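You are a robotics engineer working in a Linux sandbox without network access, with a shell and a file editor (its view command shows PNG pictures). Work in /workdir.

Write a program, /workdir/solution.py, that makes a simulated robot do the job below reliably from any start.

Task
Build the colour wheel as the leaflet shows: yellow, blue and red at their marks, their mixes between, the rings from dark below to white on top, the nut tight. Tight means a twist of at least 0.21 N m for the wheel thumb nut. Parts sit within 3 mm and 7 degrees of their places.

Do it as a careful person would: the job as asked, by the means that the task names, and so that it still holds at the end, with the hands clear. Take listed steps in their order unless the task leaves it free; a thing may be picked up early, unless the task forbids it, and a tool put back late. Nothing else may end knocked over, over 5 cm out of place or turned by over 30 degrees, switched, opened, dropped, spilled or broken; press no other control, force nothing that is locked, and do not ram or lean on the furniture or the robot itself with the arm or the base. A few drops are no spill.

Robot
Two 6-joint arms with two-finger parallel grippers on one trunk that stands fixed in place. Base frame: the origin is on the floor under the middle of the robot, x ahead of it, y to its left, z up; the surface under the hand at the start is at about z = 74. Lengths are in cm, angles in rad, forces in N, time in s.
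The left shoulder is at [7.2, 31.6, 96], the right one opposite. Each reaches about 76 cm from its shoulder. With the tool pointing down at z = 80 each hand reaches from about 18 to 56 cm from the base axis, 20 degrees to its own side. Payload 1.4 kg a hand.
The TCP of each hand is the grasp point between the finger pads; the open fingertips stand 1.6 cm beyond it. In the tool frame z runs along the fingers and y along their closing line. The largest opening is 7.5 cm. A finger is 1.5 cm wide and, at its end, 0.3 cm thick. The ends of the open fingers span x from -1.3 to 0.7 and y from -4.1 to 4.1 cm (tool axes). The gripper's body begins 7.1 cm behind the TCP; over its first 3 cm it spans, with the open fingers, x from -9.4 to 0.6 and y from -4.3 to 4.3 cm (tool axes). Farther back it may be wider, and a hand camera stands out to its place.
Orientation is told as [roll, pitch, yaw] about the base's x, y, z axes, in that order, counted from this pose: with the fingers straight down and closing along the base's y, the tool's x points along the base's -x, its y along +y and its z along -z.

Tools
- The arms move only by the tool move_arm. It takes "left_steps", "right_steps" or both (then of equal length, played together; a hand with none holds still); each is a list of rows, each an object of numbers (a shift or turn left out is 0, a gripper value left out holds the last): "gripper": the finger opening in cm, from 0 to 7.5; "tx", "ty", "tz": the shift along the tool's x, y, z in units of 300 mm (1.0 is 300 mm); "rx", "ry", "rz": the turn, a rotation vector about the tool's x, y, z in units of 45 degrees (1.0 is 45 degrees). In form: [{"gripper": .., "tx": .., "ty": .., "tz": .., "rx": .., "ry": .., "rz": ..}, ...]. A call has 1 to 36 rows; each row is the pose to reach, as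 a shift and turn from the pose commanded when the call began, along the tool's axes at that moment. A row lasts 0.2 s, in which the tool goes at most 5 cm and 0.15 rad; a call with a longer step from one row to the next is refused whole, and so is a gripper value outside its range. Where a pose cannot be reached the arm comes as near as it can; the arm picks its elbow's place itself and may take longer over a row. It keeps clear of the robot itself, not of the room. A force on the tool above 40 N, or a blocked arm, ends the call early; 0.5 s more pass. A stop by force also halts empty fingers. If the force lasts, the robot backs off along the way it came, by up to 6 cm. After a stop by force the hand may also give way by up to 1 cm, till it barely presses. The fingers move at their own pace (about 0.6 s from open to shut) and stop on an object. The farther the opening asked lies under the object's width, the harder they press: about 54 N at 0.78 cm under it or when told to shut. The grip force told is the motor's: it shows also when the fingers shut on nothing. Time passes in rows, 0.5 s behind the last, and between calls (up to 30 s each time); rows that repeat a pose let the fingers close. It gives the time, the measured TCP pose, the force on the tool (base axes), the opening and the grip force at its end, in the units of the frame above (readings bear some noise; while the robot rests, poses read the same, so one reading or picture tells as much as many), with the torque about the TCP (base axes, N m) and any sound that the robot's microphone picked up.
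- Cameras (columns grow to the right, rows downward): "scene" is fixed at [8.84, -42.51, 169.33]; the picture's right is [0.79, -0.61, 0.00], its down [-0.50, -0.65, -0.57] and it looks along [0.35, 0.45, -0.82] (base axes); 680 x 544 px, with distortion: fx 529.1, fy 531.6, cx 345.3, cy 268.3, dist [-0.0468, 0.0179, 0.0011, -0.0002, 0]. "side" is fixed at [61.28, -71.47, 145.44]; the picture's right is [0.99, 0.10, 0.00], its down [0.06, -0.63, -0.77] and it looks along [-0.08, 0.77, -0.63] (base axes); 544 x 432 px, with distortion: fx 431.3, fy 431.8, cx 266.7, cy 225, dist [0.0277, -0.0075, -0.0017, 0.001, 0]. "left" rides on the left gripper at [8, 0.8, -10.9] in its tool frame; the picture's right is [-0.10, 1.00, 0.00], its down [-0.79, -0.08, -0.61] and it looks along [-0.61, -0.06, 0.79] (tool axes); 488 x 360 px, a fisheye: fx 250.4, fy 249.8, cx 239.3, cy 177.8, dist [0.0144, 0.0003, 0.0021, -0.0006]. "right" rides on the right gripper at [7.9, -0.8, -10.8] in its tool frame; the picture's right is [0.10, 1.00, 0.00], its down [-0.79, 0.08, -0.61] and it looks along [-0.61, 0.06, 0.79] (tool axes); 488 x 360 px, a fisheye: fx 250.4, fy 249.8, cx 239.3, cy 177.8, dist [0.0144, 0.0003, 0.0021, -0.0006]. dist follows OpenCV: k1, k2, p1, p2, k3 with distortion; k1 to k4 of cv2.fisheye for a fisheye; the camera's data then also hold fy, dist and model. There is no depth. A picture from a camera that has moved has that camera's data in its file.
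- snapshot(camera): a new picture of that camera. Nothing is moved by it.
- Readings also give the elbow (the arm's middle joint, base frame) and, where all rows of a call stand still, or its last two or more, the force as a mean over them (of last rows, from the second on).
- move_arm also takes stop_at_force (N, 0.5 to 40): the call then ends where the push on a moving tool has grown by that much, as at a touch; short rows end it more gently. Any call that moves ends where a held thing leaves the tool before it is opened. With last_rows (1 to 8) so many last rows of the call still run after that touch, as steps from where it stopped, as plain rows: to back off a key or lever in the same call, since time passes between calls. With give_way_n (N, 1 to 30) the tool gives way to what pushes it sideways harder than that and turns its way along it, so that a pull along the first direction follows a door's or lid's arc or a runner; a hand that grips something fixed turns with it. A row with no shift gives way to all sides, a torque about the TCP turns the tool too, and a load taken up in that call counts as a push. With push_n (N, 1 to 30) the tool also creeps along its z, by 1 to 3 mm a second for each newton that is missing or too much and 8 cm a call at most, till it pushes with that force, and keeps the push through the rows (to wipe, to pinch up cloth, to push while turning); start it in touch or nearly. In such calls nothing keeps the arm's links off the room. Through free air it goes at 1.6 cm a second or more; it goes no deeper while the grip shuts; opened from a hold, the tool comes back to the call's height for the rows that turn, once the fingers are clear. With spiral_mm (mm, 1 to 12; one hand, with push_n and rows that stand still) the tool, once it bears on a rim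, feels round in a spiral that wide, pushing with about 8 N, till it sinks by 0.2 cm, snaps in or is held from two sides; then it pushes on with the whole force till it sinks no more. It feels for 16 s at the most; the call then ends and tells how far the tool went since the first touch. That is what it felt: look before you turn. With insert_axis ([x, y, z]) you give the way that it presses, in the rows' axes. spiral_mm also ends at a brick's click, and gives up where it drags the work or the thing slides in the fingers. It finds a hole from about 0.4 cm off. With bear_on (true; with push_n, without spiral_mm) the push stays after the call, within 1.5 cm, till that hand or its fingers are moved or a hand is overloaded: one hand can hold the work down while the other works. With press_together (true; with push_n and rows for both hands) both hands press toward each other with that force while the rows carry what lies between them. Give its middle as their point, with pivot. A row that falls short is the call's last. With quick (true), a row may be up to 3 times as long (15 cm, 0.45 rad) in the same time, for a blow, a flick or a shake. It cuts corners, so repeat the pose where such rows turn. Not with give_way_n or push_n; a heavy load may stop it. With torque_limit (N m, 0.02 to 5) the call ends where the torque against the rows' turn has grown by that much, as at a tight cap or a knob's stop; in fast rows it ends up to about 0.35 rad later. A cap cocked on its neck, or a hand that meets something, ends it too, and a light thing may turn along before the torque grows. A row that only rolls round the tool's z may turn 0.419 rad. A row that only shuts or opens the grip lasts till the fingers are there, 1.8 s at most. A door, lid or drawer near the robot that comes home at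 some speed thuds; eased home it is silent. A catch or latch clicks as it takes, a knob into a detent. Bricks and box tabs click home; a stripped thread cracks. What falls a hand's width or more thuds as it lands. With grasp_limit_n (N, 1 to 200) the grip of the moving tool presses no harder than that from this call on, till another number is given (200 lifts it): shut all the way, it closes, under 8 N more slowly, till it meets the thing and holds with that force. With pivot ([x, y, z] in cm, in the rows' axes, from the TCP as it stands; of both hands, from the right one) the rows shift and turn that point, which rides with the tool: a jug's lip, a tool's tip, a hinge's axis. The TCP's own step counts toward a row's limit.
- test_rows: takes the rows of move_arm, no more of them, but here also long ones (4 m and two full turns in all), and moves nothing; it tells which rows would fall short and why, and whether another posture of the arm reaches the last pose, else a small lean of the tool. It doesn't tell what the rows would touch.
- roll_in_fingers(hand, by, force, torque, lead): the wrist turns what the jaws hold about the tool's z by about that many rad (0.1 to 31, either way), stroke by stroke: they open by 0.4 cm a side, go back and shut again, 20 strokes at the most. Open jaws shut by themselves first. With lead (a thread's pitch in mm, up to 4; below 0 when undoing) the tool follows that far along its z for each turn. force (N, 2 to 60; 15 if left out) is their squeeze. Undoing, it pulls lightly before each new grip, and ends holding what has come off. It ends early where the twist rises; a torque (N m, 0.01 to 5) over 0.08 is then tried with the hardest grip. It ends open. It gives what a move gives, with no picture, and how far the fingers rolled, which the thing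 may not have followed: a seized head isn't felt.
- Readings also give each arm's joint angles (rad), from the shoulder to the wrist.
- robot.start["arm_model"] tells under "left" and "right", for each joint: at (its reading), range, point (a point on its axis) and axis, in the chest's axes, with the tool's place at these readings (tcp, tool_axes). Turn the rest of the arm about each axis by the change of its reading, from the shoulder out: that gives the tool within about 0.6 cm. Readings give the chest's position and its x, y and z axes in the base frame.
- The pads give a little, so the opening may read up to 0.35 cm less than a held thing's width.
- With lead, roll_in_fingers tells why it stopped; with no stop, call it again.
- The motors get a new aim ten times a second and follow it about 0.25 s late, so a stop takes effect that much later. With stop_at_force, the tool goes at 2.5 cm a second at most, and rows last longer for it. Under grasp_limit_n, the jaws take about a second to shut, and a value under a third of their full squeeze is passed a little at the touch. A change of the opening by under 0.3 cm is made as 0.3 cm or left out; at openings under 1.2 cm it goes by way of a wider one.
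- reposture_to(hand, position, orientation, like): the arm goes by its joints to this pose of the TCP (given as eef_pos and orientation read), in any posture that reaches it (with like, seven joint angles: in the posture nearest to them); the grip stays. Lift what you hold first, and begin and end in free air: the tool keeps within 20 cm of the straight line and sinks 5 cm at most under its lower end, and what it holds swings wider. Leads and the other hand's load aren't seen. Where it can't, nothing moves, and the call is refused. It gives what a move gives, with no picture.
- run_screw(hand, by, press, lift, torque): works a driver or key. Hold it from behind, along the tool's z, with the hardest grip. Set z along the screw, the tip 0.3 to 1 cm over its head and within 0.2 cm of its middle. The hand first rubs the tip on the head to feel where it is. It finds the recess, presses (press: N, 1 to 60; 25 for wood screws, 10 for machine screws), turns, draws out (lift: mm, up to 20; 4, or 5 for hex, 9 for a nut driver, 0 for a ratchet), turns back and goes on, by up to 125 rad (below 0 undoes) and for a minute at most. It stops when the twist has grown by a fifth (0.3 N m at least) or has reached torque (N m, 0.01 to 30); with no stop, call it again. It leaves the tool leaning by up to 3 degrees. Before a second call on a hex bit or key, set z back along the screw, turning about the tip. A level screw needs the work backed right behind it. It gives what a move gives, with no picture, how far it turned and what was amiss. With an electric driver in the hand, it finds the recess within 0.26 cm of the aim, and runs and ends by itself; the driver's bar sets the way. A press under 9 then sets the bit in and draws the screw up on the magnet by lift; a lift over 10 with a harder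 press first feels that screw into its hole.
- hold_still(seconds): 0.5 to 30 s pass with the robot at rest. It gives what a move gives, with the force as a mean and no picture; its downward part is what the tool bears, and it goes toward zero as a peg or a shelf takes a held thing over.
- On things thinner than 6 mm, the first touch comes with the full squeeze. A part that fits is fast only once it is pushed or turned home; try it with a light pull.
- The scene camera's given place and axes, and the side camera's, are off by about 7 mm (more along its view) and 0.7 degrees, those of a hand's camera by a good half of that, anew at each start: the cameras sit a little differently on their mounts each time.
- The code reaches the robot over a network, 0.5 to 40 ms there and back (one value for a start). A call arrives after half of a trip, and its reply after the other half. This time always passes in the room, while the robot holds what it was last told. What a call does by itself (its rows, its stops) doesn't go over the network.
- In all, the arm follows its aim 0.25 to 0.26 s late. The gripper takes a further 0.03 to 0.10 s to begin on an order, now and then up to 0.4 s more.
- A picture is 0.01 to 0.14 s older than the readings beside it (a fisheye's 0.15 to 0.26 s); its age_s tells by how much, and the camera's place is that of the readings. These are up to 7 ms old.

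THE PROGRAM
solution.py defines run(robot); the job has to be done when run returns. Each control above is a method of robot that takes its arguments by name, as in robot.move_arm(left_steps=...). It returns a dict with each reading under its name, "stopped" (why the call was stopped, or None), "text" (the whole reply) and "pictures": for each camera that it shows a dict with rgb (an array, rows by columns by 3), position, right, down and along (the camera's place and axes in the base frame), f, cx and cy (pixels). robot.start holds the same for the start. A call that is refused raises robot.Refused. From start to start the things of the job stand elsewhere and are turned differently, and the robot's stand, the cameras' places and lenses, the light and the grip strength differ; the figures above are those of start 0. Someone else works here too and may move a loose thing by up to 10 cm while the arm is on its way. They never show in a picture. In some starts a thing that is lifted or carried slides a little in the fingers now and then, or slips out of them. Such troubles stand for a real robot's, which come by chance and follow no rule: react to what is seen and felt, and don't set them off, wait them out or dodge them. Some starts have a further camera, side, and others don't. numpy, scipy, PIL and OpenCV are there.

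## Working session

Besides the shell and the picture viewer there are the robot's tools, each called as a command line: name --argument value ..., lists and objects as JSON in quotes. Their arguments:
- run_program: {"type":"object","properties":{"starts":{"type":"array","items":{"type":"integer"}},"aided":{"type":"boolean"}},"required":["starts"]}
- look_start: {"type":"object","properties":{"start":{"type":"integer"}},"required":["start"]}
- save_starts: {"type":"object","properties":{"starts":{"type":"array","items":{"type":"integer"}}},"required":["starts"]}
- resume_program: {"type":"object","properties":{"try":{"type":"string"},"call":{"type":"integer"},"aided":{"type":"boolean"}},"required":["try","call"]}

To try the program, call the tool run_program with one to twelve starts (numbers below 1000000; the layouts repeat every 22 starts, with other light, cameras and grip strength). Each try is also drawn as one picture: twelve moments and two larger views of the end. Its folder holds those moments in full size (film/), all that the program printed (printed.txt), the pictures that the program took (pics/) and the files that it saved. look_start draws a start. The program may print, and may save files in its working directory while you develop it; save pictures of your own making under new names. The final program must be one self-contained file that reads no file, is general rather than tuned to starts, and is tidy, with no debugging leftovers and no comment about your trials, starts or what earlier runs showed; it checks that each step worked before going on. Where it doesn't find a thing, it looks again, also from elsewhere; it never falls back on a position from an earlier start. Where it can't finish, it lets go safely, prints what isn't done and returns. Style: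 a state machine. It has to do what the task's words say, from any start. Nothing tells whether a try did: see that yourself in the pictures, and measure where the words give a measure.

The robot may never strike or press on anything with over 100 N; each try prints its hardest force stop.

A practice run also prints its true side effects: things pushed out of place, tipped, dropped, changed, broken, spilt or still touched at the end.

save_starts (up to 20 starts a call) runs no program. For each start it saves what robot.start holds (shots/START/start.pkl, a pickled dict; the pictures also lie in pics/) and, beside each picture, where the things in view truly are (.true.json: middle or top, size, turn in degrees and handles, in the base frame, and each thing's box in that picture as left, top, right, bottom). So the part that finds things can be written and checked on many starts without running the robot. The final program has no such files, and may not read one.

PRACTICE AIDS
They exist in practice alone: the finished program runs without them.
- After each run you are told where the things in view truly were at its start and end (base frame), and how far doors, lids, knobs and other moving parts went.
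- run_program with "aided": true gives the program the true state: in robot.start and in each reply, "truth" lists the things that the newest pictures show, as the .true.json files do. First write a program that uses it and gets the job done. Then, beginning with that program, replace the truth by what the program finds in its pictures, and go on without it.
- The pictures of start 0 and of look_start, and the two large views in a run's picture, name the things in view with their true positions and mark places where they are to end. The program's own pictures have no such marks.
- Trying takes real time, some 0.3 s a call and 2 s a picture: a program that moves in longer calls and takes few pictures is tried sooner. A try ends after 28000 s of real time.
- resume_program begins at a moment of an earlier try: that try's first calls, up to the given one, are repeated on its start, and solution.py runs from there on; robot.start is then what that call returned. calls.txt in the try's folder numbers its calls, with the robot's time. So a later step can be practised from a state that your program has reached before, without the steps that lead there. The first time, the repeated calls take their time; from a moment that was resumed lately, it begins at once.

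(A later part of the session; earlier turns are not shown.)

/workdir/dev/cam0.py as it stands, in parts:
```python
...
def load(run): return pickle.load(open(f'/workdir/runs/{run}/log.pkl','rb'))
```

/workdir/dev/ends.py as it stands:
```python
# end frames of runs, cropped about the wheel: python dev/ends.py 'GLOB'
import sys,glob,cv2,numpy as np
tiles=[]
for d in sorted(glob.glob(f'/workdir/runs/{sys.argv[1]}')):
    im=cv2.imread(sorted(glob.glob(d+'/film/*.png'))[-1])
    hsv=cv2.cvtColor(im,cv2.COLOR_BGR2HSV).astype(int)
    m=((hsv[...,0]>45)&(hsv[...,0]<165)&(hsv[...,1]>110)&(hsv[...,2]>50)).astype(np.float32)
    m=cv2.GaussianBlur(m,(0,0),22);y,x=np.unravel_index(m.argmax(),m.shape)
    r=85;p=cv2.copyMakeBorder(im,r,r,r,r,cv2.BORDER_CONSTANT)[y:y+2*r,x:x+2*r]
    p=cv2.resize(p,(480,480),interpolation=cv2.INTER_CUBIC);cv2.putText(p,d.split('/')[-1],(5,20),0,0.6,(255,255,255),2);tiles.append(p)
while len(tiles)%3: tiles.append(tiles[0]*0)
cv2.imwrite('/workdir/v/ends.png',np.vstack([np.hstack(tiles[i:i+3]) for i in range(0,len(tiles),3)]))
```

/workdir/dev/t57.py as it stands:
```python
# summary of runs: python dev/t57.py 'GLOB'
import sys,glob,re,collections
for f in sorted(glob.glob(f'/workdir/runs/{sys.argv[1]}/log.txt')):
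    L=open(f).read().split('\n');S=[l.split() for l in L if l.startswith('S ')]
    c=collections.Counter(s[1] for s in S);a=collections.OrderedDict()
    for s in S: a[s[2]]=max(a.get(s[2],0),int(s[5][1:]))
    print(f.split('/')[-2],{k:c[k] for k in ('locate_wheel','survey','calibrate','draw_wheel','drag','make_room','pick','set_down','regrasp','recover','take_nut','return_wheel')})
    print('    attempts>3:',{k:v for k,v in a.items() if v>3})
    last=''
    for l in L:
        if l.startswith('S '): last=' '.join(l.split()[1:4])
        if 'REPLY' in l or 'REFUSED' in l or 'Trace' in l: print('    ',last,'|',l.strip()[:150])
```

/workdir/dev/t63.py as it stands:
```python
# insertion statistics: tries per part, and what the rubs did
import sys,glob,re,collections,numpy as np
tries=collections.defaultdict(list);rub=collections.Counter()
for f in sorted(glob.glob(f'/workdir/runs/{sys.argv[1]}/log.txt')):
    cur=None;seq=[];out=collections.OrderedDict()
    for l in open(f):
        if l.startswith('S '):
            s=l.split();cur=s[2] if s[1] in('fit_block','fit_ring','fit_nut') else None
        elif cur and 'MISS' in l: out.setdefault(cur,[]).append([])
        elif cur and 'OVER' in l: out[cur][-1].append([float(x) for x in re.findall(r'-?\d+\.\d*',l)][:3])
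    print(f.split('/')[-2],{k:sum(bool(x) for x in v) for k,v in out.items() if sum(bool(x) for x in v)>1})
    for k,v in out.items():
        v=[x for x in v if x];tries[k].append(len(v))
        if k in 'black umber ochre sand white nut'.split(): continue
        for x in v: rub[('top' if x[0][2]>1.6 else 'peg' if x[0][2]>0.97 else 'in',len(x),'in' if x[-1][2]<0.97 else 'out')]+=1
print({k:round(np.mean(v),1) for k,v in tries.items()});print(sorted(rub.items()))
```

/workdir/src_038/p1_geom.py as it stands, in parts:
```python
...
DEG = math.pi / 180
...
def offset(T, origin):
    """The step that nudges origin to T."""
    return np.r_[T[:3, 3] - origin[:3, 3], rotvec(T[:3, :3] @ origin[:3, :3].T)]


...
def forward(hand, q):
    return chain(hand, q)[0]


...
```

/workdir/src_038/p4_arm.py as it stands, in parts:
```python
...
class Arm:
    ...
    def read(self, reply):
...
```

run_program --starts '[5,14,25,29,65,50]'

```text
start 5: the program ran to its end; ended at 2629 s after 1070 calls; force stops 0; side effects: none; picture: runs/040_start5/film.png
truly, at the start (base frame, cm): wheel base middle [54.0, 6.0, 80.8], turned -90.0 degrees; yellow colour block middle [53.5, 34.6, 76.1], turned -130.0 degrees; lime colour block middle [43.5, -38.0, 75.8], turned -127.0 degrees; green colour block middle [39.6, 27.5, 76.1], turned -105.0 degrees; teal colour block middle [47.9, -12.1, 76.1], turned 71.0 degrees; blue colour block middle [52.6, 45.4, 76.1], turned -5.0 degrees; indigo colour block middle [35.2, -30.8, 74.9], turned -139.0 degrees; violet colour block middle [72.2, 40.7, 75.9], turned -155.0 degrees; magenta colour block middle [69.4, -18.4, 76.1], turned 74.0 degrees; red colour block middle [34.3, -19.9, 74.9], turned -114.0 degrees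; vermilion colour block middle [70.8, 23.2, 76.1], turned 101.0 degrees; orange colour block middle [68.1, -28.2, 76.1], turned -152.0 degrees; amber colour block middle [43.1, 50.0, 75.7], turned -100.0 degrees; black tone ring middle [62.0, -14.0, 76.0], turned -90.0 degrees; umber tone ring middle [53.0, 26.0, 76.0], turned -90.0 degrees; ochre tone ring middle [52.3, -34.4, 76.0], turned 171.0 degrees
truly, at the end (base frame, cm): wheel base middle [53.3, 6.0, 80.8], turned -82.0 degrees; yellow colour block middle [62.0, 7.2, 77.9], turned -82.0 degrees; lime colour block middle [60.8, 2.9, 77.9], turned -112.0 degrees; green colour block middle [58.5, -0.7, 77.9], turned -142.0 degrees; teal colour block middle [54.3, -2.1, 77.9], turned -173.0 degrees; blue colour block middle [49.9, -2.2, 77.9], turned 158.0 degrees; indigo colour block middle [46.8, 1.0, 77.9], turned 127.0 degrees; violet colour block middle [44.8, 4.9, 77.9], turned 97.0 degrees; magenta colour block middle [45.7, 9.1, 77.9], turned 68.0 degrees; red colour block middle [47.8, 13.0, 77.9], turned 38.0 degrees; vermilion colour block middle [52.1, 14.1, 77.9], turned 8.0 degrees; orange colour block middle [56.4, 13.9, 77.9], turned -22.0 degrees; amber colour block middle [59.7, 11.0, 77.9], turned -52.0 degrees; black tone ring middle [53.2, 6.0, 77.8], turned -49.0 degrees; umber tone ring middle [53.3, 6.0, 79.4], turned -108.0 degrees; ochre tone ring middle [53.2, 6.0, 81.0], turned -136.0 degrees

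start 14: the program ran to its end; ended at 2151 s after 887 calls; force stops 0; side effects: none; picture: runs/040_start14/film.png
truly, at the start (base frame, cm): wheel base middle [54.0, -4.0, 80.8], turned -90.0 degrees; yellow colour block middle [53.5, 24.6, 76.1], turned -130.0 degrees; lime colour block middle [35.3, -32.6, 74.9], turned 93.0 degrees; green colour block middle [38.7, 37.0, 75.9], turned 6.0 degrees; teal colour block middle [43.8, -22.3, 76.1], turned -63.0 degrees; blue colour block middle [34.6, 28.5, 74.9], turned 128.0 degrees; indigo colour block middle [45.6, -36.1, 76.1], turned -100.0 degrees; violet colour block middle [71.1, 27.1, 76.1], turned 101.0 degrees; magenta colour block middle [59.6, -46.0, 76.1], turned -172.0 degrees; red colour block middle [35.4, -21.1, 74.9], turned -96.0 degrees; vermilion colour block middle [64.8, 13.9, 76.1], turned 25.0 degrees; orange colour block middle [69.9, -22.8, 76.1], turned -99.0 degrees; amber colour block middle [35.4, 18.9, 74.9], turned -139.0 degrees; black tone ring middle [62.0, -22.1, 76.0], turned -120.0 degrees; umber tone ring middle [53.0, 16.0, 76.0], turned -90.0 degrees; ochre tone ring middle [53.0, -42.0, 76.0], turned -90.0 degrees
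truly, at the end (base frame, cm): wheel base middle [53.5, -4.0, 80.8], turned -97.0 degrees; yellow colour block middle [62.2, -5.1, 77.9], turned -97.0 degrees; lime colour block middle [60.0, -8.9, 77.9], turned -127.0 degrees; green colour block middle [56.8, -11.8, 77.9], turned -157.0 degrees; teal colour block middle [52.5, -12.1, 77.9], turned 173.0 degrees; blue colour block middle [48.1, -11.1, 77.9], turned 142.0 degrees; indigo colour block middle [46.0, -7.3, 77.9], turned 113.0 degrees; violet colour block middle [45.0, -3.1, 77.9], turned 84.0 degrees; magenta colour block middle [46.9, 0.8, 77.9], turned 54.0 degrees; red colour block middle [50.0, 4.1, 77.9], turned 24.0 degrees; vermilion colour block middle [54.4, 4.0, 77.9], turned -7.0 degrees; orange colour block middle [58.6, 2.8, 77.9], turned -37.0 degrees; amber colour block middle [60.9, -0.8, 77.9], turned -67.0 degrees; black tone ring middle [53.5, -4.1, 77.8], turned -94.0 degrees; umber tone ring middle [53.5, -4.0, 79.4], turned -127.0 degrees; ochre tone ring middle [53.5, -4.1, 81.0], turned -53.0 degrees

start 25: the program ran to its end; ended at 1954 s after 812 calls; force stops 0; side effects: none; picture: runs/040_start25/film.png
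truly, at the start (base frame, cm): wheel base middle [54.0, 6.0, 80.8], turned -90.0 degrees; yellow colour block middle [53.5, 34.6, 76.1], turned -130.0 degrees; lime colour block middle [43.9, -32.0, 76.1], turned -93.0 degrees; green colour block middle [42.5, 25.6, 76.1], turned -134.0 degrees; teal colour block middle [52.9, -14.0, 76.1], turned -99.0 degrees; blue colour block middle [53.6, 44.3, 76.1], turned -62.0 degrees; indigo colour block middle [41.1, -39.9, 75.4], turned -34.0 degrees; violet colour block middle [72.9, 39.0, 75.7], turned 41.0 degrees; magenta colour block middle [60.9, -38.1, 75.7], turned 179.0 degrees; red colour block middle [35.0, -18.7, 74.9], turned 117.0 degrees; vermilion colour block middle [72.5, 21.9, 75.8], turned -127.0 degrees; orange colour block middle [70.3, -28.1, 76.1], turned -176.0 degrees; amber colour block middle [45.0, 47.5, 76.1], turned -125.0 degrees; black tone ring middle [62.0, -14.0, 76.0], turned -90.0 degrees; umber tone ring middle [53.0, 26.0, 76.0], turned -90.0 degrees; ochre tone ring middle [54.7, -30.2, 76.0], turned -74.0 degrees
truly, at the end (base frame, cm): wheel base middle [54.4, 5.6, 80.8], turned -82.0 degrees; yellow colour block middle [63.2, 6.8, 77.9], turned -82.0 degrees; lime colour block middle [61.9, 2.5, 77.9], turned -112.0 degrees; green colour block middle [59.6, -1.1, 77.9], turned -142.0 degrees; teal colour block middle [55.5, -2.5, 77.9], turned -173.0 degrees; blue colour block middle [51.0, -2.5, 77.9], turned 158.0 degrees; indigo colour block middle [48.0, 0.7, 77.9], turned 128.0 degrees; violet colour block middle [46.0, 4.5, 77.9], turned 98.0 degrees; magenta colour block middle [46.9, 8.7, 77.9], turned 68.0 degrees; red colour block middle [49.0, 12.7, 77.9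], turned 37.0 degrees; vermilion colour block middle [53.3, 13.7, 77.9], turned 7.0 degrees; orange colour block middle [57.7, 13.5, 77.9], turned -22.0 degrees; amber colour block middle [60.8, 10.6, 77.9], turned -52.0 degrees; black tone ring middle [54.4, 5.6, 77.8], turned -53.0 degrees; umber tone ring middle [54.4, 5.6, 79.4], turned -108.0 degrees; ochre tone ring middle [54.4, 5.6, 81.0], turned -29.0 degrees

start 29: the program ran to its end; ended at 1865 s after 776 calls; force stops 0; side effects: none; picture: runs/040_start29/film.png
truly, at the start (base frame, cm): wheel base middle [54.0, 1.0, 80.8], turned -90.0 degrees; yellow colour block middle [53.5, 29.6, 76.1], turned -130.0 degrees; lime colour block middle [45.6, -39.9, 76.1], turned 133.0 degrees; green colour block middle [35.8, 42.7, 74.9], turned 42.0 degrees; teal colour block middle [35.2, -20.3, 74.9], turned -112.0 degrees; blue colour block middle [53.6, 39.3, 76.1], turned -62.0 degrees; indigo colour block middle [43.9, -28.0, 76.1], turned -105.0 degrees; violet colour block middle [72.0, 38.3, 76.0], turned -146.0 degrees; magenta colour block middle [62.2, -40.9, 76.1], turned -99.0 degrees; red colour block middle [50.6, -18.5, 76.1], turned 105.0 degrees; vermilion colour block middle [67.9, 22.4, 76.1], turned -143.0 degrees; orange colour block middle [71.1, -40.9, 76.1], turned 26.0 degrees; amber colour block middle [43.9, 44.9, 75.9], turned 42.0 degrees; black tone ring middle [63.9, -19.0, 76.0], turned -89.0 degrees; umber tone ring middle [53.0, 21.0, 76.0], turned -90.0 degrees; ochre tone ring middle [53.0, -37.0, 76.0], turned -90.0 degrees
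truly, at the end (base frame, cm): wheel base middle [53.2, 1.0, 80.8], turned -96.0 degrees; yellow colour block middle [61.9, 0.1, 77.9], turned -97.0 degrees; lime colour block middle [59.7, -3.8, 77.9], turned -126.0 degrees; green colour block middle [56.6, -6.7, 77.9], turned -156.0 degrees; teal colour block middle [52.2, -7.1, 77.9], turned 174.0 degrees; blue colour block middle [47.9, -6.1, 77.9], turned 144.0 degrees; indigo colour block middle [45.7, -2.2, 77.9], turned 113.0 degrees; violet colour block middle [44.7, 2.0, 77.9], turned 84.0 degrees; magenta colour block middle [46.6, 5.8, 77.9], turned 53.0 degrees; red colour block middle [49.6, 9.1, 77.9], turned 24.0 degrees; vermilion colour block middle [54.0, 9.2, 77.9], turned -6.0 degrees; orange colour block middle [58.1, 7.9, 77.9], turned -36.0 degrees; amber colour block middle [60.6, 4.3, 77.9], turned -66.0 degrees; black tone ring middle [53.1, 1.0, 77.8], turned -64.0 degrees; umber tone ring middle [53.1, 1.0, 79.4], turned -119.0 degrees; ochre tone ring middle [53.2, 1.1, 81.0], turned -39.0 degrees

start 65: the program ran to its end; ended at 1910 s after 799 calls; force stops 0; side effects: none; picture: runs/040_start65/film.png
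truly, at the start (base frame, cm): wheel base middle [54.0, 1.0, 80.8], turned -90.0 degrees; yellow colour block middle [43.8, 41.8, 76.1], turned -150.0 degrees; lime colour block middle [38.6, -34.8, 75.8], turned -44.0 degrees; green colour block middle [36.9, 22.1, 74.9], turned 21.0 degrees; teal colour block middle [43.7, -17.4, 76.1], turned -8.0 degrees; blue colour block middle [53.0, 43.8, 76.1], turned -175.0 degrees; indigo colour block middle [50.7, -44.7, 74.9], turned -169.0 degrees; violet colour block middle [68.2, 20.3, 76.1], turned -110.0 degrees; magenta colour block middle [66.3, -41.9, 76.1], turned -32.0 degrees; red colour block middle [34.9, -17.7, 74.9], turned 16.0 degrees; vermilion colour block middle [65.9, 47.5, 74.9], turned 63.0 degrees; orange colour block middle [67.6, -29.1, 76.1], turned 176.0 degrees; amber colour block middle [35.6, 35.3, 74.9], turned -173.0 degrees; black tone ring middle [59.9, -17.5, 76.0], turned 167.0 degrees; umber tone ring middle [53.0, 21.0, 76.0], turned -90.0 degrees; ochre tone ring middle [53.0, -37.0, 76.0], turned -90.0 degrees
truly, at the end (base frame, cm): wheel base middle [53.6, 1.0, 80.8], turned -85.0 degrees; yellow colour block middle [62.4, 1.8, 77.9], turned -85.0 degrees; lime colour block middle [61.0, -2.4, 77.9], turned -115.0 degrees; green colour block middle [58.5, -5.9, 77.9], turned -145.0 degrees; teal colour block middle [54.3, -7.1, 77.9], turned -175.0 degrees; blue colour block middle [49.9, -7.1, 77.9], turned 156.0 degrees; indigo colour block middle [46.9, -3.7, 77.9], turned 126.0 degrees; violet colour block middle [45.1, 0.2, 77.9], turned 96.0 degrees; magenta colour block middle [46.2, 4.4, 77.9], turned 66.0 degrees; red colour block middle [48.5, 8.2, 77.9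], turned 34.0 degrees; vermilion colour block middle [52.8, 9.1, 77.9], turned 6.0 degrees; orange colour block middle [57.1, 8.7, 77.9], turned -25.0 degrees; amber colour block middle [60.2, 5.7, 77.9], turned -54.0 degrees; black tone ring middle [53.6, 0.9, 77.8], turned -168.0 degrees; umber tone ring middle [53.6, 0.9, 79.4], turned -116.0 degrees; ochre tone ring middle [53.6, 0.9, 81.0], turned -48.0 degrees

start 50: the program ran to its end; ended at 2012 s after 838 calls; force stops 1, the hardest at 40 N; side effects: none; picture: runs/040_start50/film.png
truly, at the start (base frame, cm): wheel base middle [54.0, 6.0, 80.8], turned -90.0 degrees; yellow colour block middle [36.3, 23.1, 74.9], turned 83.0 degrees; lime colour block middle [46.3, -30.9, 76.1], turned 5.0 degrees; green colour block middle [44.3, 26.1, 76.1], turned -56.0 degrees; teal colour block middle [54.3, -12.1, 76.1], turned 96.0 degrees; blue colour block middle [54.1, 38.1, 76.1], turned -171.0 degrees; indigo colour block middle [43.7, -40.6, 74.9], turned -15.0 degrees; violet colour block middle [72.7, 42.9, 75.8], turned -176.0 degrees; magenta colour block middle [60.9, -39.2, 75.6], turned -141.0 degrees; red colour block middle [35.8, -19.6, 74.9], turned 58.0 degrees; vermilion colour block middle [72.4, 35.2, 75.8], turned -113.0 degrees; orange colour block middle [72.6, -15.5, 75.8], turned 70.0 degrees; amber colour block middle [39.9, 41.4, 76.1], turned -168.0 degrees; black tone ring middle [62.0, -14.0, 76.0], turned -90.0 degrees; umber tone ring middle [53.0, 26.0, 76.0], turned -90.0 degrees; ochre tone ring middle [53.3, -34.4, 76.0], turned -75.0 degrees
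truly, at the end (base frame, cm): wheel base middle [53.5, 6.2, 80.8], turned -80.0 degrees; yellow colour block middle [62.2, 7.7, 77.9], turned -80.0 degrees; lime colour block middle [61.1, 3.4, 77.9], turned -110.0 degrees; green colour block middle [58.9, -0.3, 77.9], turned -140.0 degrees; teal colour block middle [54.8, -1.8, 77.9], turned -171.0 degrees; blue colour block middle [50.4, -2.1, 77.9], turned 159.0 degrees; indigo colour block middle [47.2, 1.0, 77.9], turned 130.0 degrees; violet colour block middle [45.1, 4.8, 77.9], turned 98.0 degrees; magenta colour block middle [45.9, 9.1, 77.9], turned 69.0 degrees; red colour block middle [47.8, 13.1, 77.9], turned 39.0 degrees; vermilion colour block middle [52.1, 14.3, 77.9], turned 10.0 degrees; orange colour block middle [56.4, 14.2, 77.9], turned -20.0 degrees; amber colour block middle [59.8, 11.4, 77.9], turned -50.0 degrees; black tone ring middle [53.5, 6.3, 77.8], turned -51.0 degrees; umber tone ring middle [53.5, 6.3, 79.4], turned -112.0 degrees; ochre tone ring middle [53.5, 6.3, 81.0], turned -21.0 degrees
```

```bash
cd /workdir && python dev/ends.py '040_*' && python dev/t57.py '040_*' 2>&1 | cut -c1-260; cat runs/040_*/printed.txt; grep -H "POSTTWIST\|REPLY\|REFUSED\|Trace" runs/040_*/log.txt | cut -c1-330; python dev/t63.py '040_*' | cut -c1-250
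```

```text
040_start14 {'locate_wheel': 1, 'survey': 2, 'calibrate': 2, 'draw_wheel': 1, 'drag': 4, 'make_room': 0, 'pick': 27, 'set_down': 8, 'regrasp': 0, 'recover': 2, 'take_nut': 2, 'return_wheel': 1}
    attempts>3: {'orange': 5, 'violet': 4}
     inspect violet c247 | REPLY move_arm None ['right hand out of reach, approached as far as the arm can: row 25 (row 25: joint 4 at its end (1 is at the shoulder); short by 1
040_start25 {'locate_wheel': 1, 'survey': 3, 'calibrate': 2, 'draw_wheel': 1, 'drag': 2, 'make_room': 0, 'pick': 24, 'set_down': 5, 'regrasp': 0, 'recover': 2, 'take_nut': 2, 'return_wheel': 1}
    attempts>3: {'teal': 4}
     pick teal c251 | REPLY move_arm stopped in row 10 (right hand): the held thing left the tool; the commanded pose is now the measured one []
040_start29 {'locate_wheel': 1, 'survey': 2, 'calibrate': 2, 'draw_wheel': 1, 'drag': 3, 'make_room': 0, 'pick': 23, 'set_down': 5, 'regrasp': 0, 'recover': 1, 'take_nut': 2, 'return_wheel': 1}
    attempts>3: {}
040_start5 {'locate_wheel': 1, 'survey': 3, 'calibrate': 2, 'draw_wheel': 1, 'drag': 1, 'make_room': 0, 'pick': 28, 'set_down': 9, 'regrasp': 3, 'recover': 2, 'take_nut': 2, 'return_wheel': 1}
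    attempts>3: {'orange': 4, 'teal': 6, 'nut': 4}
     fit_nut nut c784 | REPLY move_arm stopped in row 14 (right hand): the held thing left the tool; the commanded pose is now the measured one []
040_start50 {'locate_wheel': 1, 'survey': 2, 'calibrate': 2, 'draw_wheel': 1, 'drag': 3, 'make_room': 0, 'pick': 24, 'set_down': 6, 'regrasp': 0, 'recover': 2, 'take_nut': 2, 'return_wheel': 1}
    attempts>3: {}
     fit_block teal c281 | REPLY move_arm stopped in row 9 (right hand): the force on the tool passed its limit at 40 N (the readings are from after the stop); the commanded pos
040_start65 {'locate_wheel': 1, 'survey': 2, 'calibrate': 2, 'draw_wheel': 1, 'drag': 0, 'make_room': 0, 'pick': 26, 'set_down': 8, 'regrasp': 0, 'recover': 1, 'take_nut': 2, 'return_wheel': 1}
    attempts>3: {}
runs/040_start14/log.txt:  REPLY move_arm None ['right hand out of reach, approached as far as the arm can: row 25 (row 25: joint 4 at its end (1 is at the shoulder); short by 1.0 cm and 0.052 rad)']
runs/040_start14/log.txt:POSTTWIST [(-0.0, 0.11), (0.1, 0.26), (0.5, 0.41)]
runs/040_start25/log.txt:  REPLY move_arm stopped in row 10 (right hand): the held thing left the tool; the commanded pose is now the measured one []
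runs/040_start25/log.txt:POSTTWIST [(-0.1, 0.25), (0.4, 0.28), (1.3, 0.27), (2.2, 0.27), (3.5, 0.21), (4.5, 0.22), (6.0, 0.16), (7.1, 0.12), (8.3, 0.05), (9.6, 0.04), (10.5, 0.11), (11.0, 0.22), (11.4, 0.27)]
runs/040_start5/log.txt:  REPLY move_arm stopped in row 14 (right hand): the held thing left the tool; the commanded pose is now the measured one []
runs/040_start5/log.txt:POSTTWIST [(-0.3, 0.2), (-0.0, 0.3), (0.7, 0.39)]
runs/040_start50/log.txt:  REPLY move_arm stopped in row 9 (right hand): the force on the tool passed its limit at 40 N (the readings are from after the stop); the commanded pose is now the measured one []
runs/040_start50/log.txt:POSTTWIST [(-0.1, 0.2), (0.6, 0.17), (1.5, 0.16), (2.2, 0.22), (3.9, 0.17), (4.6, 0.2), (5.2, 0.24), (5.8, 0.37)]
040_start14 {'lime': 4, 'magenta': 6}
040_start25 {'vermilion': 2, 'magenta': 2}
040_start29 {'violet': 2, 'teal': 2}
040_start5 {'yellow': 5, 'orange': 8, 'teal': 19, 'magenta': 2}
040_start50 {'teal': 2, 'magenta': 2, 'umber': 2}
040_start65 {'teal': 2, 'vermilion': 2}
{'red': np.float64(1.0), 'blue': np.float64(1.0), 'yellow': np.float64(1.7), 'orange': np.float64(2.2), 'violet': np.float64(1.2), 'green': np.float64(1.0), 'indigo': np.float64(1.0), 'teal': np.float64(4.5), 'lime': np.float64(1.5), 'amber': np.floa
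[(('in', 1, 'in'), 41), (('peg', 2, 'in'), 17), (('peg', 3, 'in'), 7), (('peg', 3, 'out'), 1), (('peg', 4, 'in'), 1), (('peg', 4, 'out'), 22), (('top', 3, 'in'), 5), (('top', 4, 'in'), 1), (('top', 4, 'out'), 23)]
```

View /workdir/v/ends.png

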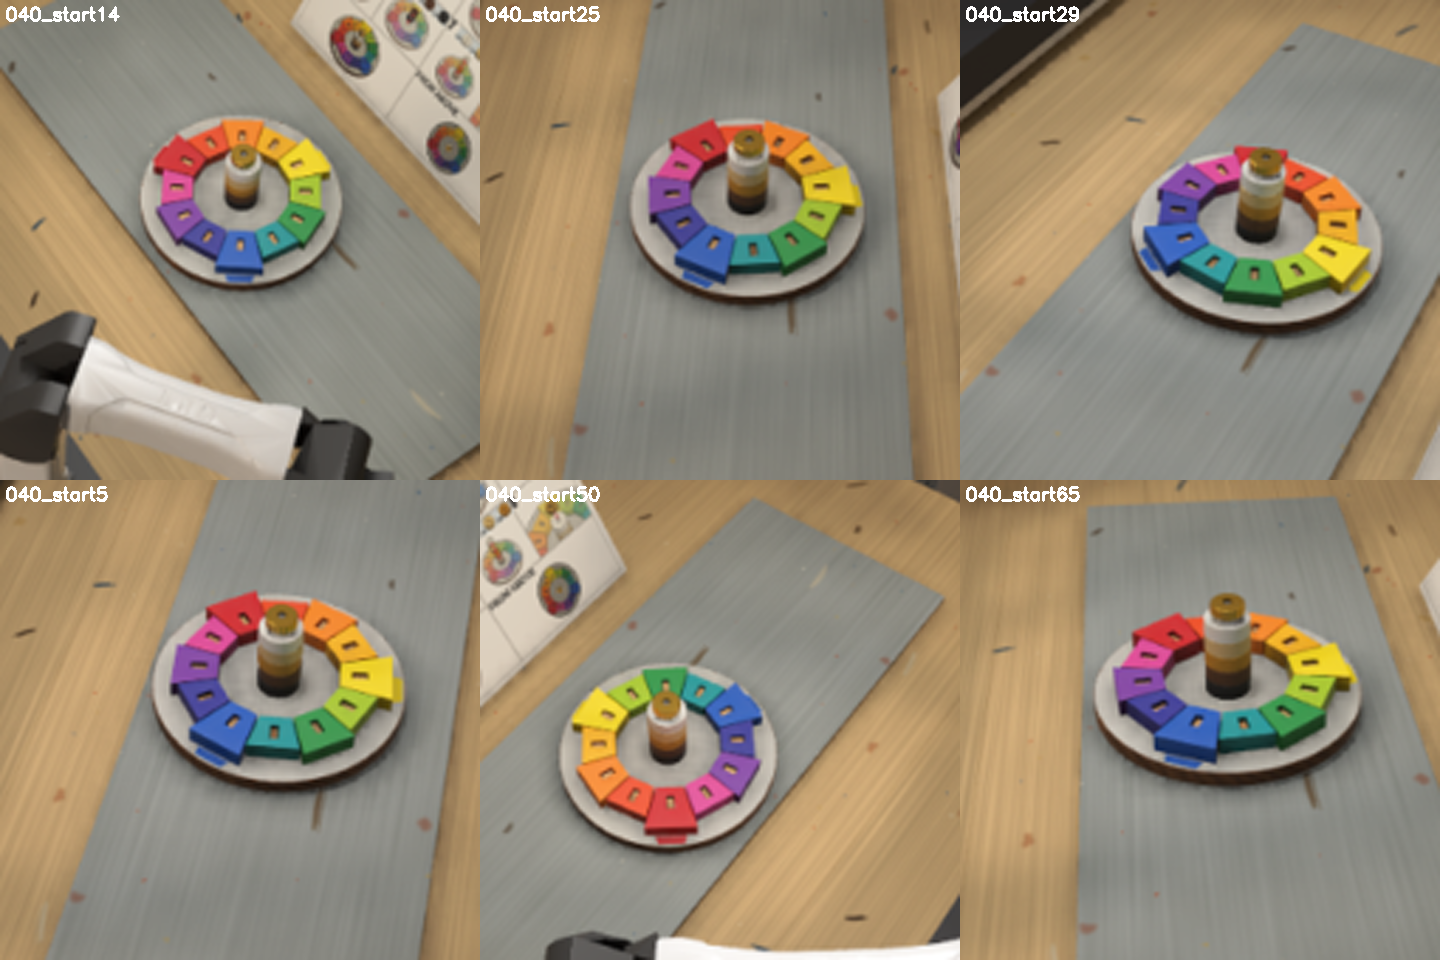

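```bash
cd /workdir && cat > dev/t64.py <<'P'
import sys,pickle,glob,numpy as np
exec(''.join(open(f).read() for f in sorted(glob.glob('/workdir/src/p[0-9]*.py'))))
np.set_printoptions(precision=2,suppress=True,linewidth=200)
for run in sys.argv[1:]:
    d=pickle.load(open(f'/workdir/runs/{run}/rec.pkl','rb'))
    print(run)
    cm=[c for c in d['cmd'] if c['force'] is not None and np.allclose(c['force'],[0,0,-1])]
    last=None
    for c in cm[-26:]:
        h=c['hand'];T=forward(h,c['q']);r=c['reply']
        if last is None or c['call']!=last+1: T0=forward(h,c['q0']);print('--')
        last=c['call']
        print(c['call'],h[0],'turn%6.1f'%(-offset(T,T0)[5]/DEG),'pos',offset(T,T0)[:3],'tq',np.array(r[h+'_torque']),'F',np.array(r[h+'_ft_force']),'aim-q',(c['aim']-c['q'])/DEG,'op',r[h+'_opening'])
P
python dev/t64.py 040_start25 040_start50 040_start14
```

```text
040_start25
--
740 l turn  17.7 pos [-0.    0.14  0.04] tq [-0.45 -0.06  0.06] F [2.1 0.9 2.3] aim-q [-0.72 -1.34  1.24 -2.02  1.88  1.42] op 3.07
741 l turn  35.6 pos [-0.05  0.17  0.04] tq [-0.35  0.05  0.07] F [2.  1.1 2.3] aim-q [-0.66 -1.41  1.36 -2.12  2.02  1.52] op 3.07
742 l turn  53.8 pos [-0.06  0.21  0.05] tq [-0.11  0.16  0.05] F [2.5 0.  3.5] aim-q [-0.61 -1.25  1.07 -1.79  1.99  1.32] op 3.07
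743 l turn  71.9 pos [0.01 0.2  0.06] tq [ 0.11 -0.06  0.06] F [ 1.8 -0.9  1.9] aim-q [ 0.75 -0.67  0.78  1.65  1.79  1.16] op 3.07
744 l turn  89.7 pos [0.02 0.31 0.01] tq [ 0.12 -0.1   0.08] F [-3.3  2.1  0.9] aim-q [ 0.74  1.78 -0.79  1.05  1.9   1.33] op 3.07
745 l turn 107.6 pos [ 0.03  0.34 -0.07] tq [ 0.08 -0.05  0.11] F [-3.1  0.8  0. ] aim-q [ 0.77  1.79 -0.97  1.26  1.88  1.47] op 3.07
746 l turn 119.2 pos [ 0.06  0.38 -0.09] tq [0.11 0.08 0.08] F [-2.6  0.1  1.6] aim-q [ 0.7   1.96 -1.27  1.58  1.76  1.85] op 3.07
--
752 l turn  16.8 pos [-0.07  0.06  0.02] tq [-0.38 -0.07  0.17] F [1.8 0.4 2. ] aim-q [-0.75 -1.38  1.32 -2.18  1.71  2.11] op 3.07
753 l turn  21.5 pos [-0.06  0.06  0.05] tq [-0.31 -0.04  0.21] F [2.1 1.6 0.2] aim-q [-0.74 -1.25  1.16 -2.    1.8   2.39] op 3.07
754 l turn  26.3 pos [-0.07  0.08  0.09] tq [-0.22 -0.08  0.3 ] F [2.  0.4 2.4] aim-q [-0.72 -0.65  0.93 -1.81  1.95  2.64] op 3.07
755 l turn  30.7 pos [-0.06  0.07  0.12] tq [-0.26  0.02  0.37] F [ 2.5 -0.6  2.1] aim-q [-0.7  -1.2   1.23 -2.07  2.11  3.22] op 3.07
756 l turn  35.3 pos [-0.04  0.1   0.12] tq [-0.22  0.03  0.49] F [1.9 0.5 2.3] aim-q [-0.73 -0.72  1.17 -1.98  2.21  3.6 ] op 3.07
757 l turn  36.6 pos [-0.08  0.14  0.09] tq [-0.28  0.05  0.53] F [0.3 1.2 0.8] aim-q [-0.72 -0.25  1.15 -2.05  2.28  3.69] op 3.07
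--
796 l turn  -0.1 pos [ 0.04 -0.09 -0.02] tq [0.2  0.06 0.31] F [ 4.1 -1.6  3.3] aim-q [-0.61 -1.31  1.34 -1.86  1.97  2.22] op 3.11
797 l turn   0.5 pos [ 0.05 -0.08 -0.01] tq [0.14 0.04 0.34] F [ 3.5 -2.5  3.1] aim-q [ 0.77 -0.98  0.7  -1.4   2.05  2.62] op 3.11
798 l turn   1.4 pos [ 0.01 -0.07 -0.05] tq [0.08 0.05 0.33] F [-0.2 -0.6  0.8] aim-q [ 0.7  -0.59  0.79 -1.77  1.8   2.79] op 3.11
799 l turn   2.3 pos [ 0.11 -0.03  0.03] tq [0.06 0.05 0.33] F [ 2.7 -2.2  0.1] aim-q [ 0.63 -1.32  1.43 -1.9   1.84  2.78] op 3.11
800 l turn   3.6 pos [0.17 0.06 0.06] tq [0.13 0.05 0.27] F [ 2.7 -2.1  3.3] aim-q [ 0.47 -1.31  1.46 -1.83  1.77  2.32] op 3.07
801 l turn   4.6 pos [ 0.13  0.01 -0.03] tq [0.06 0.03 0.28] F [ 3.  -2.4  1.9] aim-q [-0.78 -1.47  1.58 -1.92  1.87  2.42] op 3.07
802 l turn   6.0 pos [ 0.11  0.02 -0.01] tq [0.07 0.02 0.22] F [ 3.3 -1.7  2.6] aim-q [-0.74 -0.94  0.56 -1.1   1.93  1.95] op 3.07
803 l turn   7.1 pos [ 0.08  0.01 -0.02] tq [ 0.02 -0.03  0.18] F [ 1.8 -1.2 -0.4] aim-q [-0.69 -0.56  0.66 -0.99  1.99  1.88] op 3.07
804 l turn   8.3 pos [ 0.09  0.02 -0.07] tq [-0.02 -0.01  0.11] F [ 2.5 -1.3  2.9] aim-q [-0.61 -1.26  1.04 -1.43  2.11  1.69] op 3.03
805 l turn   9.7 pos [ 0.03  0.01 -0.08] tq [0.16 0.05 0.1 ] F [ 1.6 -1.7 -0.1] aim-q [ 0.75 -1.12  0.76 -1.27  1.89  1.33] op 3.03
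806 l turn  10.6 pos [0.13 0.01 0.04] tq [0.18 0.09 0.17] F [ 3.3 -2.6  4.1] aim-q [ 0.69 -0.53  0.53 -0.71  1.85  1.42] op 3.03
807 l turn  11.0 pos [0.14 0.05 0.04] tq [0.31 0.07 0.28] F [ 3.1 -2.7  3.4] aim-q [ 0.63 -0.16  0.74 -0.56  1.88  1.91] op 3.03
808 l turn  11.5 pos [0.14 0.02 0.02] tq [0.14 0.07 0.33] F [ 3.4 -2.7  3.5] aim-q [ 0.63 -1.38  1.46 -1.73  2.07  2.51] op 3.03
040_start50
--
767 l turn  17.3 pos [-0.09  0.06 -0.06] tq [-0.14 -0.14  0.05] F [ 0.9 -0.5  3.6] aim-q [ 0.5  -1.65  1.8  -2.68  1.41  1.7 ] op 3.03
768 l turn  35.5 pos [-0.2   0.14 -0.09] tq [0.01 0.   0.07] F [ 1.5 -1.3  2.7] aim-q [ 0.49 -1.31  1.17 -2.1   1.64  1.58] op 3.03
769 l turn  53.3 pos [-0.33  0.19 -0.12] tq [-0.2  -0.03  0.07] F [2.1 0.4 0.3] aim-q [ 0.57 -1.4   1.28 -2.26  1.84  1.83] op 3.03
770 l turn  71.5 pos [-0.19  0.35  0.01] tq [-0.11 -0.25  0.08] F [-3.7  1.2  0.7] aim-q [ 0.49  1.85 -0.84  0.89  1.81  1.44] op 3.03
771 l turn  89.3 pos [-0.23  0.45 -0.07] tq [ 0.02 -0.05  0.04] F [-3.3  1.4  0.3] aim-q [ 0.52  1.97 -1.23  1.33  2.1   1.65] op 3.03
772 l turn 107.3 pos [-0.21  0.51 -0.03] tq [ 0.08 -0.2   0.05] F [-2.7  2.7  0.8] aim-q [ 0.6   1.93 -1.11  1.3   2.1   1.61] op 3.03
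773 l turn 119.3 pos [-0.19  0.59 -0.04] tq [0.18 0.11 0.08] F [-2.5  1.7  1.2] aim-q [ 0.59  2.01 -1.31  1.47  1.95  1.58] op 3.03
--
779 l turn  17.3 pos [-0.16  0.03 -0.03] tq [-0.12 -0.21  0.05] F [ 1.  -0.3  2.8] aim-q [ 0.61 -1.62  1.9  -3.04  1.41  1.59] op 3.03
780 l turn  35.5 pos [-0.23  0.18 -0.06] tq [ 0.01 -0.12  0.06] F [ 1.  -0.3  2.4] aim-q [ 0.52 -1.28  1.27 -2.46  1.52  1.41] op 3.03
781 l turn  53.3 pos [-0.25  0.35 -0.07] tq [ 0.01 -0.09  0.08] F [ 1.3 -0.5  2.5] aim-q [ 0.4  -1.12  0.97 -2.16  1.72  1.43] op 3.03
782 l turn  71.2 pos [-0.19  0.52 -0.05] tq [-0.1  -0.17  0.05] F [1.  0.6 1.9] aim-q [ 0.17 -0.66  0.98  0.88  1.87  1.44] op 3.03
783 l turn  89.1 pos [-0.2   0.56 -0.03] tq [0.12 0.07 0.05] F [-2.8  1.9  1. ] aim-q [ 0.49  1.95 -1.02  0.86  2.1   1.54] op 3.03
784 l turn 107.1 pos [-0.14  0.63  0.02] tq [ 0.02 -0.42  0.12] F [-4.7  2.2  0.9] aim-q [ 0.49  1.68 -0.48  0.5   2.33  1.61] op 3.03
785 l turn 118.8 pos [-0.09  0.78 -0.02] tq [-0.01 -0.26  0.11] F [-4.4  2.8  0. ] aim-q [ 0.4   1.92 -1.04  1.03  2.36  1.69] op 3.03
--
791 l turn  16.5 pos [-0.08  0.01  0.  ] tq [ 0.   -0.23  0.23] F [ 0.8 -1.3  2.9] aim-q [ 0.6  -1.41  1.49 -2.48  1.64  2.51] op 3.03
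792 l turn  21.3 pos [-0.12  0.18 -0.09] tq [ 0.09 -0.19  0.38] F [ 2.2 -1.5  2.3] aim-q [ 0.45 -1.19  0.91 -2.1   1.72  2.56] op 3.03
793 l turn  25.3 pos [-0.14  0.19 -0.07] tq [ 0.05 -0.17  0.45] F [ 1.2 -2.6  2.6] aim-q [ 0.3  -1.3   1.14 -2.41  1.87  3.62] op 3.03
794 l turn  26.8 pos [-0.14  0.14 -0.05] tq [ 0.01 -0.19  0.45] F [ 1.3 -1.1  2.3] aim-q [ 0.48 -1.09  1.28 -2.45  1.92  3.61] op 3.03
--
827 l turn   0.1 pos [-0.04 -0.08 -0.  ] tq [0.11 0.09 0.26] F [-4.2  2.  -0.3] aim-q [-0.4   2.07 -1.41 -1.1   2.35  2.06] op 3.06
828 l turn   0.8 pos [ 0.05 -0.05  0.05] tq [ 0.09 -0.03  0.23] F [-0.2 -0.2  7.2] aim-q [ 0.52  1.7   1.49 -2.03  1.92  2.23] op 3.06
829 l turn   1.7 pos [0.09 0.05 0.02] tq [0.04 0.01 0.22] F [ 2.7 -1.3  1.7] aim-q [ 0.32 -1.02  0.93 -1.6   1.83  2.17] op 3.04
830 l turn   2.3 pos [ 0.01 -0.04 -0.05] tq [-0.13 -0.07  0.28] F [ 2.2 -0.5 -0.1] aim-q [-0.62 -1.39  1.49 -2.12  1.99  2.69] op 3.04
831 l turn   4.1 pos [-0.02 -0.07 -0.03] tq [-0.07 -0.04  0.23] F [ 3.5 -0.3  3.2] aim-q [-0.56 -1.43  1.62 -2.16  1.92  1.99] op 3.03
832 l turn   4.8 pos [-0.07 -0.07 -0.02] tq [ 0.   -0.02  0.26] F [ 3.4 -0.5  3.4] aim-q [-0.49 -1.53  1.84 -2.48  2.14  2.33] op 3.01
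833 l turn   5.5 pos [-0.   -0.   -0.07] tq [0.17 0.09 0.3 ] F [ 2.9 -2.9  3.1] aim-q [ 0.53 -1.54  1.75 -2.31  2.08  2.54] op 3.01
834 l turn   6.0 pos [-0.06 -0.03 -0.06] tq [0.15 0.05 0.43] F [ 3.2 -3.5  3.8] aim-q [ 0.51 -1.61  1.93 -2.58  2.13  3.04] op 3.01
040_start14
--
809 r turn  17.3 pos [-0.16 -0.09 -0.01] tq [ 0.03 -0.08  0.03] F [1.5 1.3 3.3] aim-q [ 0.73 -1.09  0.66 -1.41  1.33  1.58] op 3.08
810 r turn  35.3 pos [-0.22 -0.01  0.01] tq [ 0.06 -0.05  0.09] F [1.7 1.8 1.5] aim-q [ 0.56 -1.45  1.35 -1.91  1.15  1.44] op 3.08
811 r turn  53.4 pos [-0.27 -0.09  0.01] tq [-0.03  0.02  0.05] F [2.6 1.1 2.8] aim-q [ 0.64 -1.24  0.98 -1.6   1.2   1.46] op 3.08
812 r turn  71.2 pos [-0.3   0.02 -0.02] tq [-0.04 -0.04  0.05] F [-2.9 -1.5  0. ] aim-q [ 0.6   2.17 -1.41  1.41  1.33  1.62] op 3.08
813 r turn  89.4 pos [-0.45  0.15 -0.05] tq [0.01 0.05 0.05] F [-2.4 -2.8  1. ] aim-q [ 0.44  2.24 -1.62  1.6   1.23  1.16] op 3.08
814 r turn 107.0 pos [-0.52  0.22  0.04] tq [ 0.31 -0.11  0.04] F [-2.5 -3.4  0.3] aim-q [ 0.33  2.15 -1.28  1.3   1.45  1.5 ] op 3.08
815 r turn 118.9 pos [-0.54  0.31 -0.01] tq [-0.09  0.09  0.08] F [-2.9 -1.1  1.5] aim-q [ 0.21  2.18 -1.45  1.59  1.54  1.52] op 3.08
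--
821 r turn  18.0 pos [-0.16 -0.13 -0.08] tq [0.15 0.06 0.05] F [ 2.6  1.5 -0.1] aim-q [ 0.76 -0.92  0.48 -1.14  1.22  1.36] op 3.04
822 r turn  36.1 pos [-0.2  -0.12 -0.06] tq [0.   0.09 0.09] F [3.6 1.6 3.1] aim-q [ 0.72 -0.98  0.63 -1.19  1.15  1.21] op 3.04
823 r turn  53.8 pos [-0.32 -0.14 -0.08] tq [-0.14  0.12  0.09] F [2.7 1.8 2.3] aim-q [ 0.67 -0.95  0.55 -1.23  1.2   1.58] op 3.04
824 r turn  71.6 pos [-0.34  0.01 -0.06] tq [-0.08  0.01  0.08] F [-4.1 -1.5  0. ] aim-q [ 0.56  2.44 -1.71  1.72  1.22  1.62] op 3.04
825 r turn  89.8 pos [-0.43 -0.02 -0.12] tq [0.   0.03 0.07] F [-1.2 -2.1  0.7] aim-q [ 0.63  2.22 -1.46  1.39  1.29  1.45] op 3.04
826 r turn 107.5 pos [-0.48  0.09 -0.03] tq [-0.17  0.19  0.05] F [-2.6 -0.9  0.9] aim-q [ 0.55  2.42 -1.62  1.67  1.28  1.62] op 3.04
827 r turn 119.6 pos [-0.51  0.17 -0.09] tq [-0.2   0.26  0.06] F [-1.5  0.4  0.2] aim-q [ 0.41  2.56 -2.02  2.07  0.99  1.3 ] op 3.04
--
833 r turn  17.8 pos [-0.09 -0.1  -0.  ] tq [ 0.02 -0.17  0.05] F [2.3 1.2 1.9] aim-q [ 0.66 -1.51  1.47 -2.03  1.33  1.7 ] op 3.04
834 r turn  35.6 pos [-0.19 -0.1  -0.01] tq [-0.01 -0.05  0.06] F [2.1 0.9 1.8] aim-q [ 0.61 -1.13  0.8  -1.44  1.44  1.84] op 3.04
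835 r turn  53.8 pos [-0.28 -0.08 -0.  ] tq [-0.05 -0.04  0.1 ] F [1.3 2.  2.3] aim-q [ 0.56 -1.41  1.31 -1.88  1.38  1.58] op 3.04
836 r turn  72.1 pos [-0.31  0.03  0.07] tq [0.07 0.08 0.05] F [-2.2 -2.9  0.9] aim-q [ 0.49  2.3  -1.38  1.36  1.34  1.22] op 3.04
837 r turn  89.8 pos [-0.41  0.01 -0.01] tq [0.03 0.02 0.06] F [-2.9 -2.4  0.3] aim-q [ 0.49  2.08 -1.18  1.13  1.52  1.5 ] op 3.04
838 r turn 107.3 pos [-0.39  0.06  0.06] tq [-0.22  0.22  0.09] F [-1.3 -1.5  0.7] aim-q [ 0.48  2.45 -1.7   1.83  1.45  2.02] op 3.0
839 r turn 118.9 pos [-0.48  0.15  0.02] tq [ 0.11 -0.12  0.16] F [-2.6 -2.4 -0.2] aim-q [ 0.32  2.48 -1.87  2.    1.31  2.21] op 3.0
--
845 r turn  15.9 pos [-0.05 -0.06  0.01] tq [0.14 0.38 0.44] F [3.9 0.6 2.9] aim-q [ 0.7  -1.05  0.79 -1.73  1.5   3.36] op 3.0
846 r turn  17.2 pos [-0.1  -0.11 -0.05] tq [0.13 0.29 0.45] F [ 3.2 -0.2  0.3] aim-q [ 0.71 -1.15  0.84 -1.96  1.51  3.6 ] op 3.0
--
881 r turn   0.1 pos [0.05 0.04 0.01] tq [0.21 0.28 0.17] F [ 0.4 -2.4  0.2] aim-q [ 0.47  2.45 -1.74  1.91  1.38  1.81] op 3.08
882 r turn   0.2 pos [ 0.06  0.07 -0.01] tq [0.11 0.21 0.32] F [ 1.3 -0.1  1.6] aim-q [ 0.39  2.15 -1.19  1.49  1.75  2.71] op 3.08
883 r turn   0.6 pos [ 0.01 -0.12 -0.05] tq [0.07 0.13 0.47] F [3.1 0.9 0.5] aim-q [ 0.52 -1.47  1.27 -1.67  2.07  3.43] op 3.08
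```

```bash
cd /workdir && grep -B14 -A22 "passed its limit" runs/040_start50/log.txt | cut -c1-190
```

```text
   #109 teal 0.90/47 [ 0.06  0.03 -0.05  0.   -0.6   0.  ] 
S carry teal c281 t740 a1 
S fit_block teal c281 t740 a1 
  c282 r n23 at [46.89 -2.87 83.06] miss [-0.06 -0.24 -0.65 -0.47  0.6   0.15] op3.81 tw-0.05
  c283 r n11 at [46.92 -2.56 81.13] miss [-0.03  0.06 -0.08  0.03 -0.1   0.45] op3.81 tw0.01
   #110 teal 0.91/49 [-0.03 -0.02  0.06  0.05 -0.87 -0.13] 
   #111 wheel 0.72/288 [-0.16 -0.06  0.05  0.11  0.04  0.1 ] 
   MISS [-0.1   0.16  2.03  1.01 -0.15  0.48]
  c285 r n11 at [46.8  -2.73 80.68] miss [-0.01  0.    0.66 -0.06  0.29  0.24] op3.81 tw0.01
   OVER [ 0.07  0.01  1.59 -0.4  -0.09 -0.22]
  c286 r n5 at [46.8  -2.69 80.68] miss [-0.01  0.04  0.66  0.06  0.31  0.25] F [-0.  -0.  -2.5] op3.81 tw0.04
   OVER [ 0.02  0.01  1.59 -0.42  0.03 -0.2 ]
  c287 r n7 at [46.85 -2.84 80.74] miss [ 0.02  0.79  0.71  0.47 -0.72  0.39] F [-0.  -0.  -2.5] op3.79 tw-0.03
   OVER [ 0.17  0.07  1.64  0.62  0.43 -0.06]
  REPLY move_arm stopped in row 9 (right hand): the force on the tool passed its limit at 40 N (the readings are from after the stop); the commanded pose is now the measured one []
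  c288 r n7 at [46.79 -2.63 80.42] miss [-0.01 -0.5   0.39 -0.65  0.18  0.  ] F [-0.  -0.  -2.5] op3.79 tw-0.03
S recover teal c288 t762 a2 
  c290 r n7 at [46.7  -2.82 83.68] miss [-0.1  -0.2  -0.74 -0.45  0.6  -0.02] op3.79 tw0.02
   #112 teal 0.91/49 [ 0.04  0.   -0.08 -0.17 -0.15  0.19] 
S choose teal c291 t766 a2 
S carry teal c291 t766 a3 
S fit_block teal c291 t766 a3 
  RESYNC right
  c293 r n3 at [46.71 -2.84 83.19] miss [-0.13 -0.18 -0.51 -0.81  0.57 -0.04] op3.79 tw0.00
  c294 r n11 at [46.79 -2.7  81.15] miss [-0.06 -0.05 -0.04  0.03  0.24  0.17] op3.79 tw0.02
   #113 teal 0.88/47 [-0.03 -0.01  0.04  0.1   0.06 -0.09] 
   #114 wheel 0.71/288 [ 0.09 -0.05  0.12  0.19 -0.02 -0.19] 
   MISS [-0.   -0.09  2.03 -0.31 -0.27  0.43]
  c296 r n11 at [46.94 -2.64 80.03] miss [ 0.01  0.03  0.01 -0.21  0.09  0.21] op3.79 tw0.00
   OVER [-0.06  0.07  0.9   0.15 -0.25  0.04]
  c297 r n5 at [46.97 -2.7  79.02] miss [ 0.03 -0.06  0.09 -0.17 -0.07 -0.14] F [-0. -0. -2.] op3.79 tw0.04
  c298 r n1 at [46.91 -2.69 79.06] miss [-0.06  0.01  0.04  0.1   0.1   0.02] op3.79 tw0.01
  c299 grip (4.49,) op4.50 0.1
  c300 r n7 at [46.83 -2.75 81.82] miss [-0.01 -0.01 -0.51 -0.42  0.33  0.06] op4.50 tw0.02
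S check teal c300 t786 a3 
   #115 teal 0.74/50 [-0.04  0.01  0.08  0.55  0.54  0.09] 
   #116 wheel 0.66/304 [-0.04  0.08  0.15  0.13 -0.15  0.02] 
```

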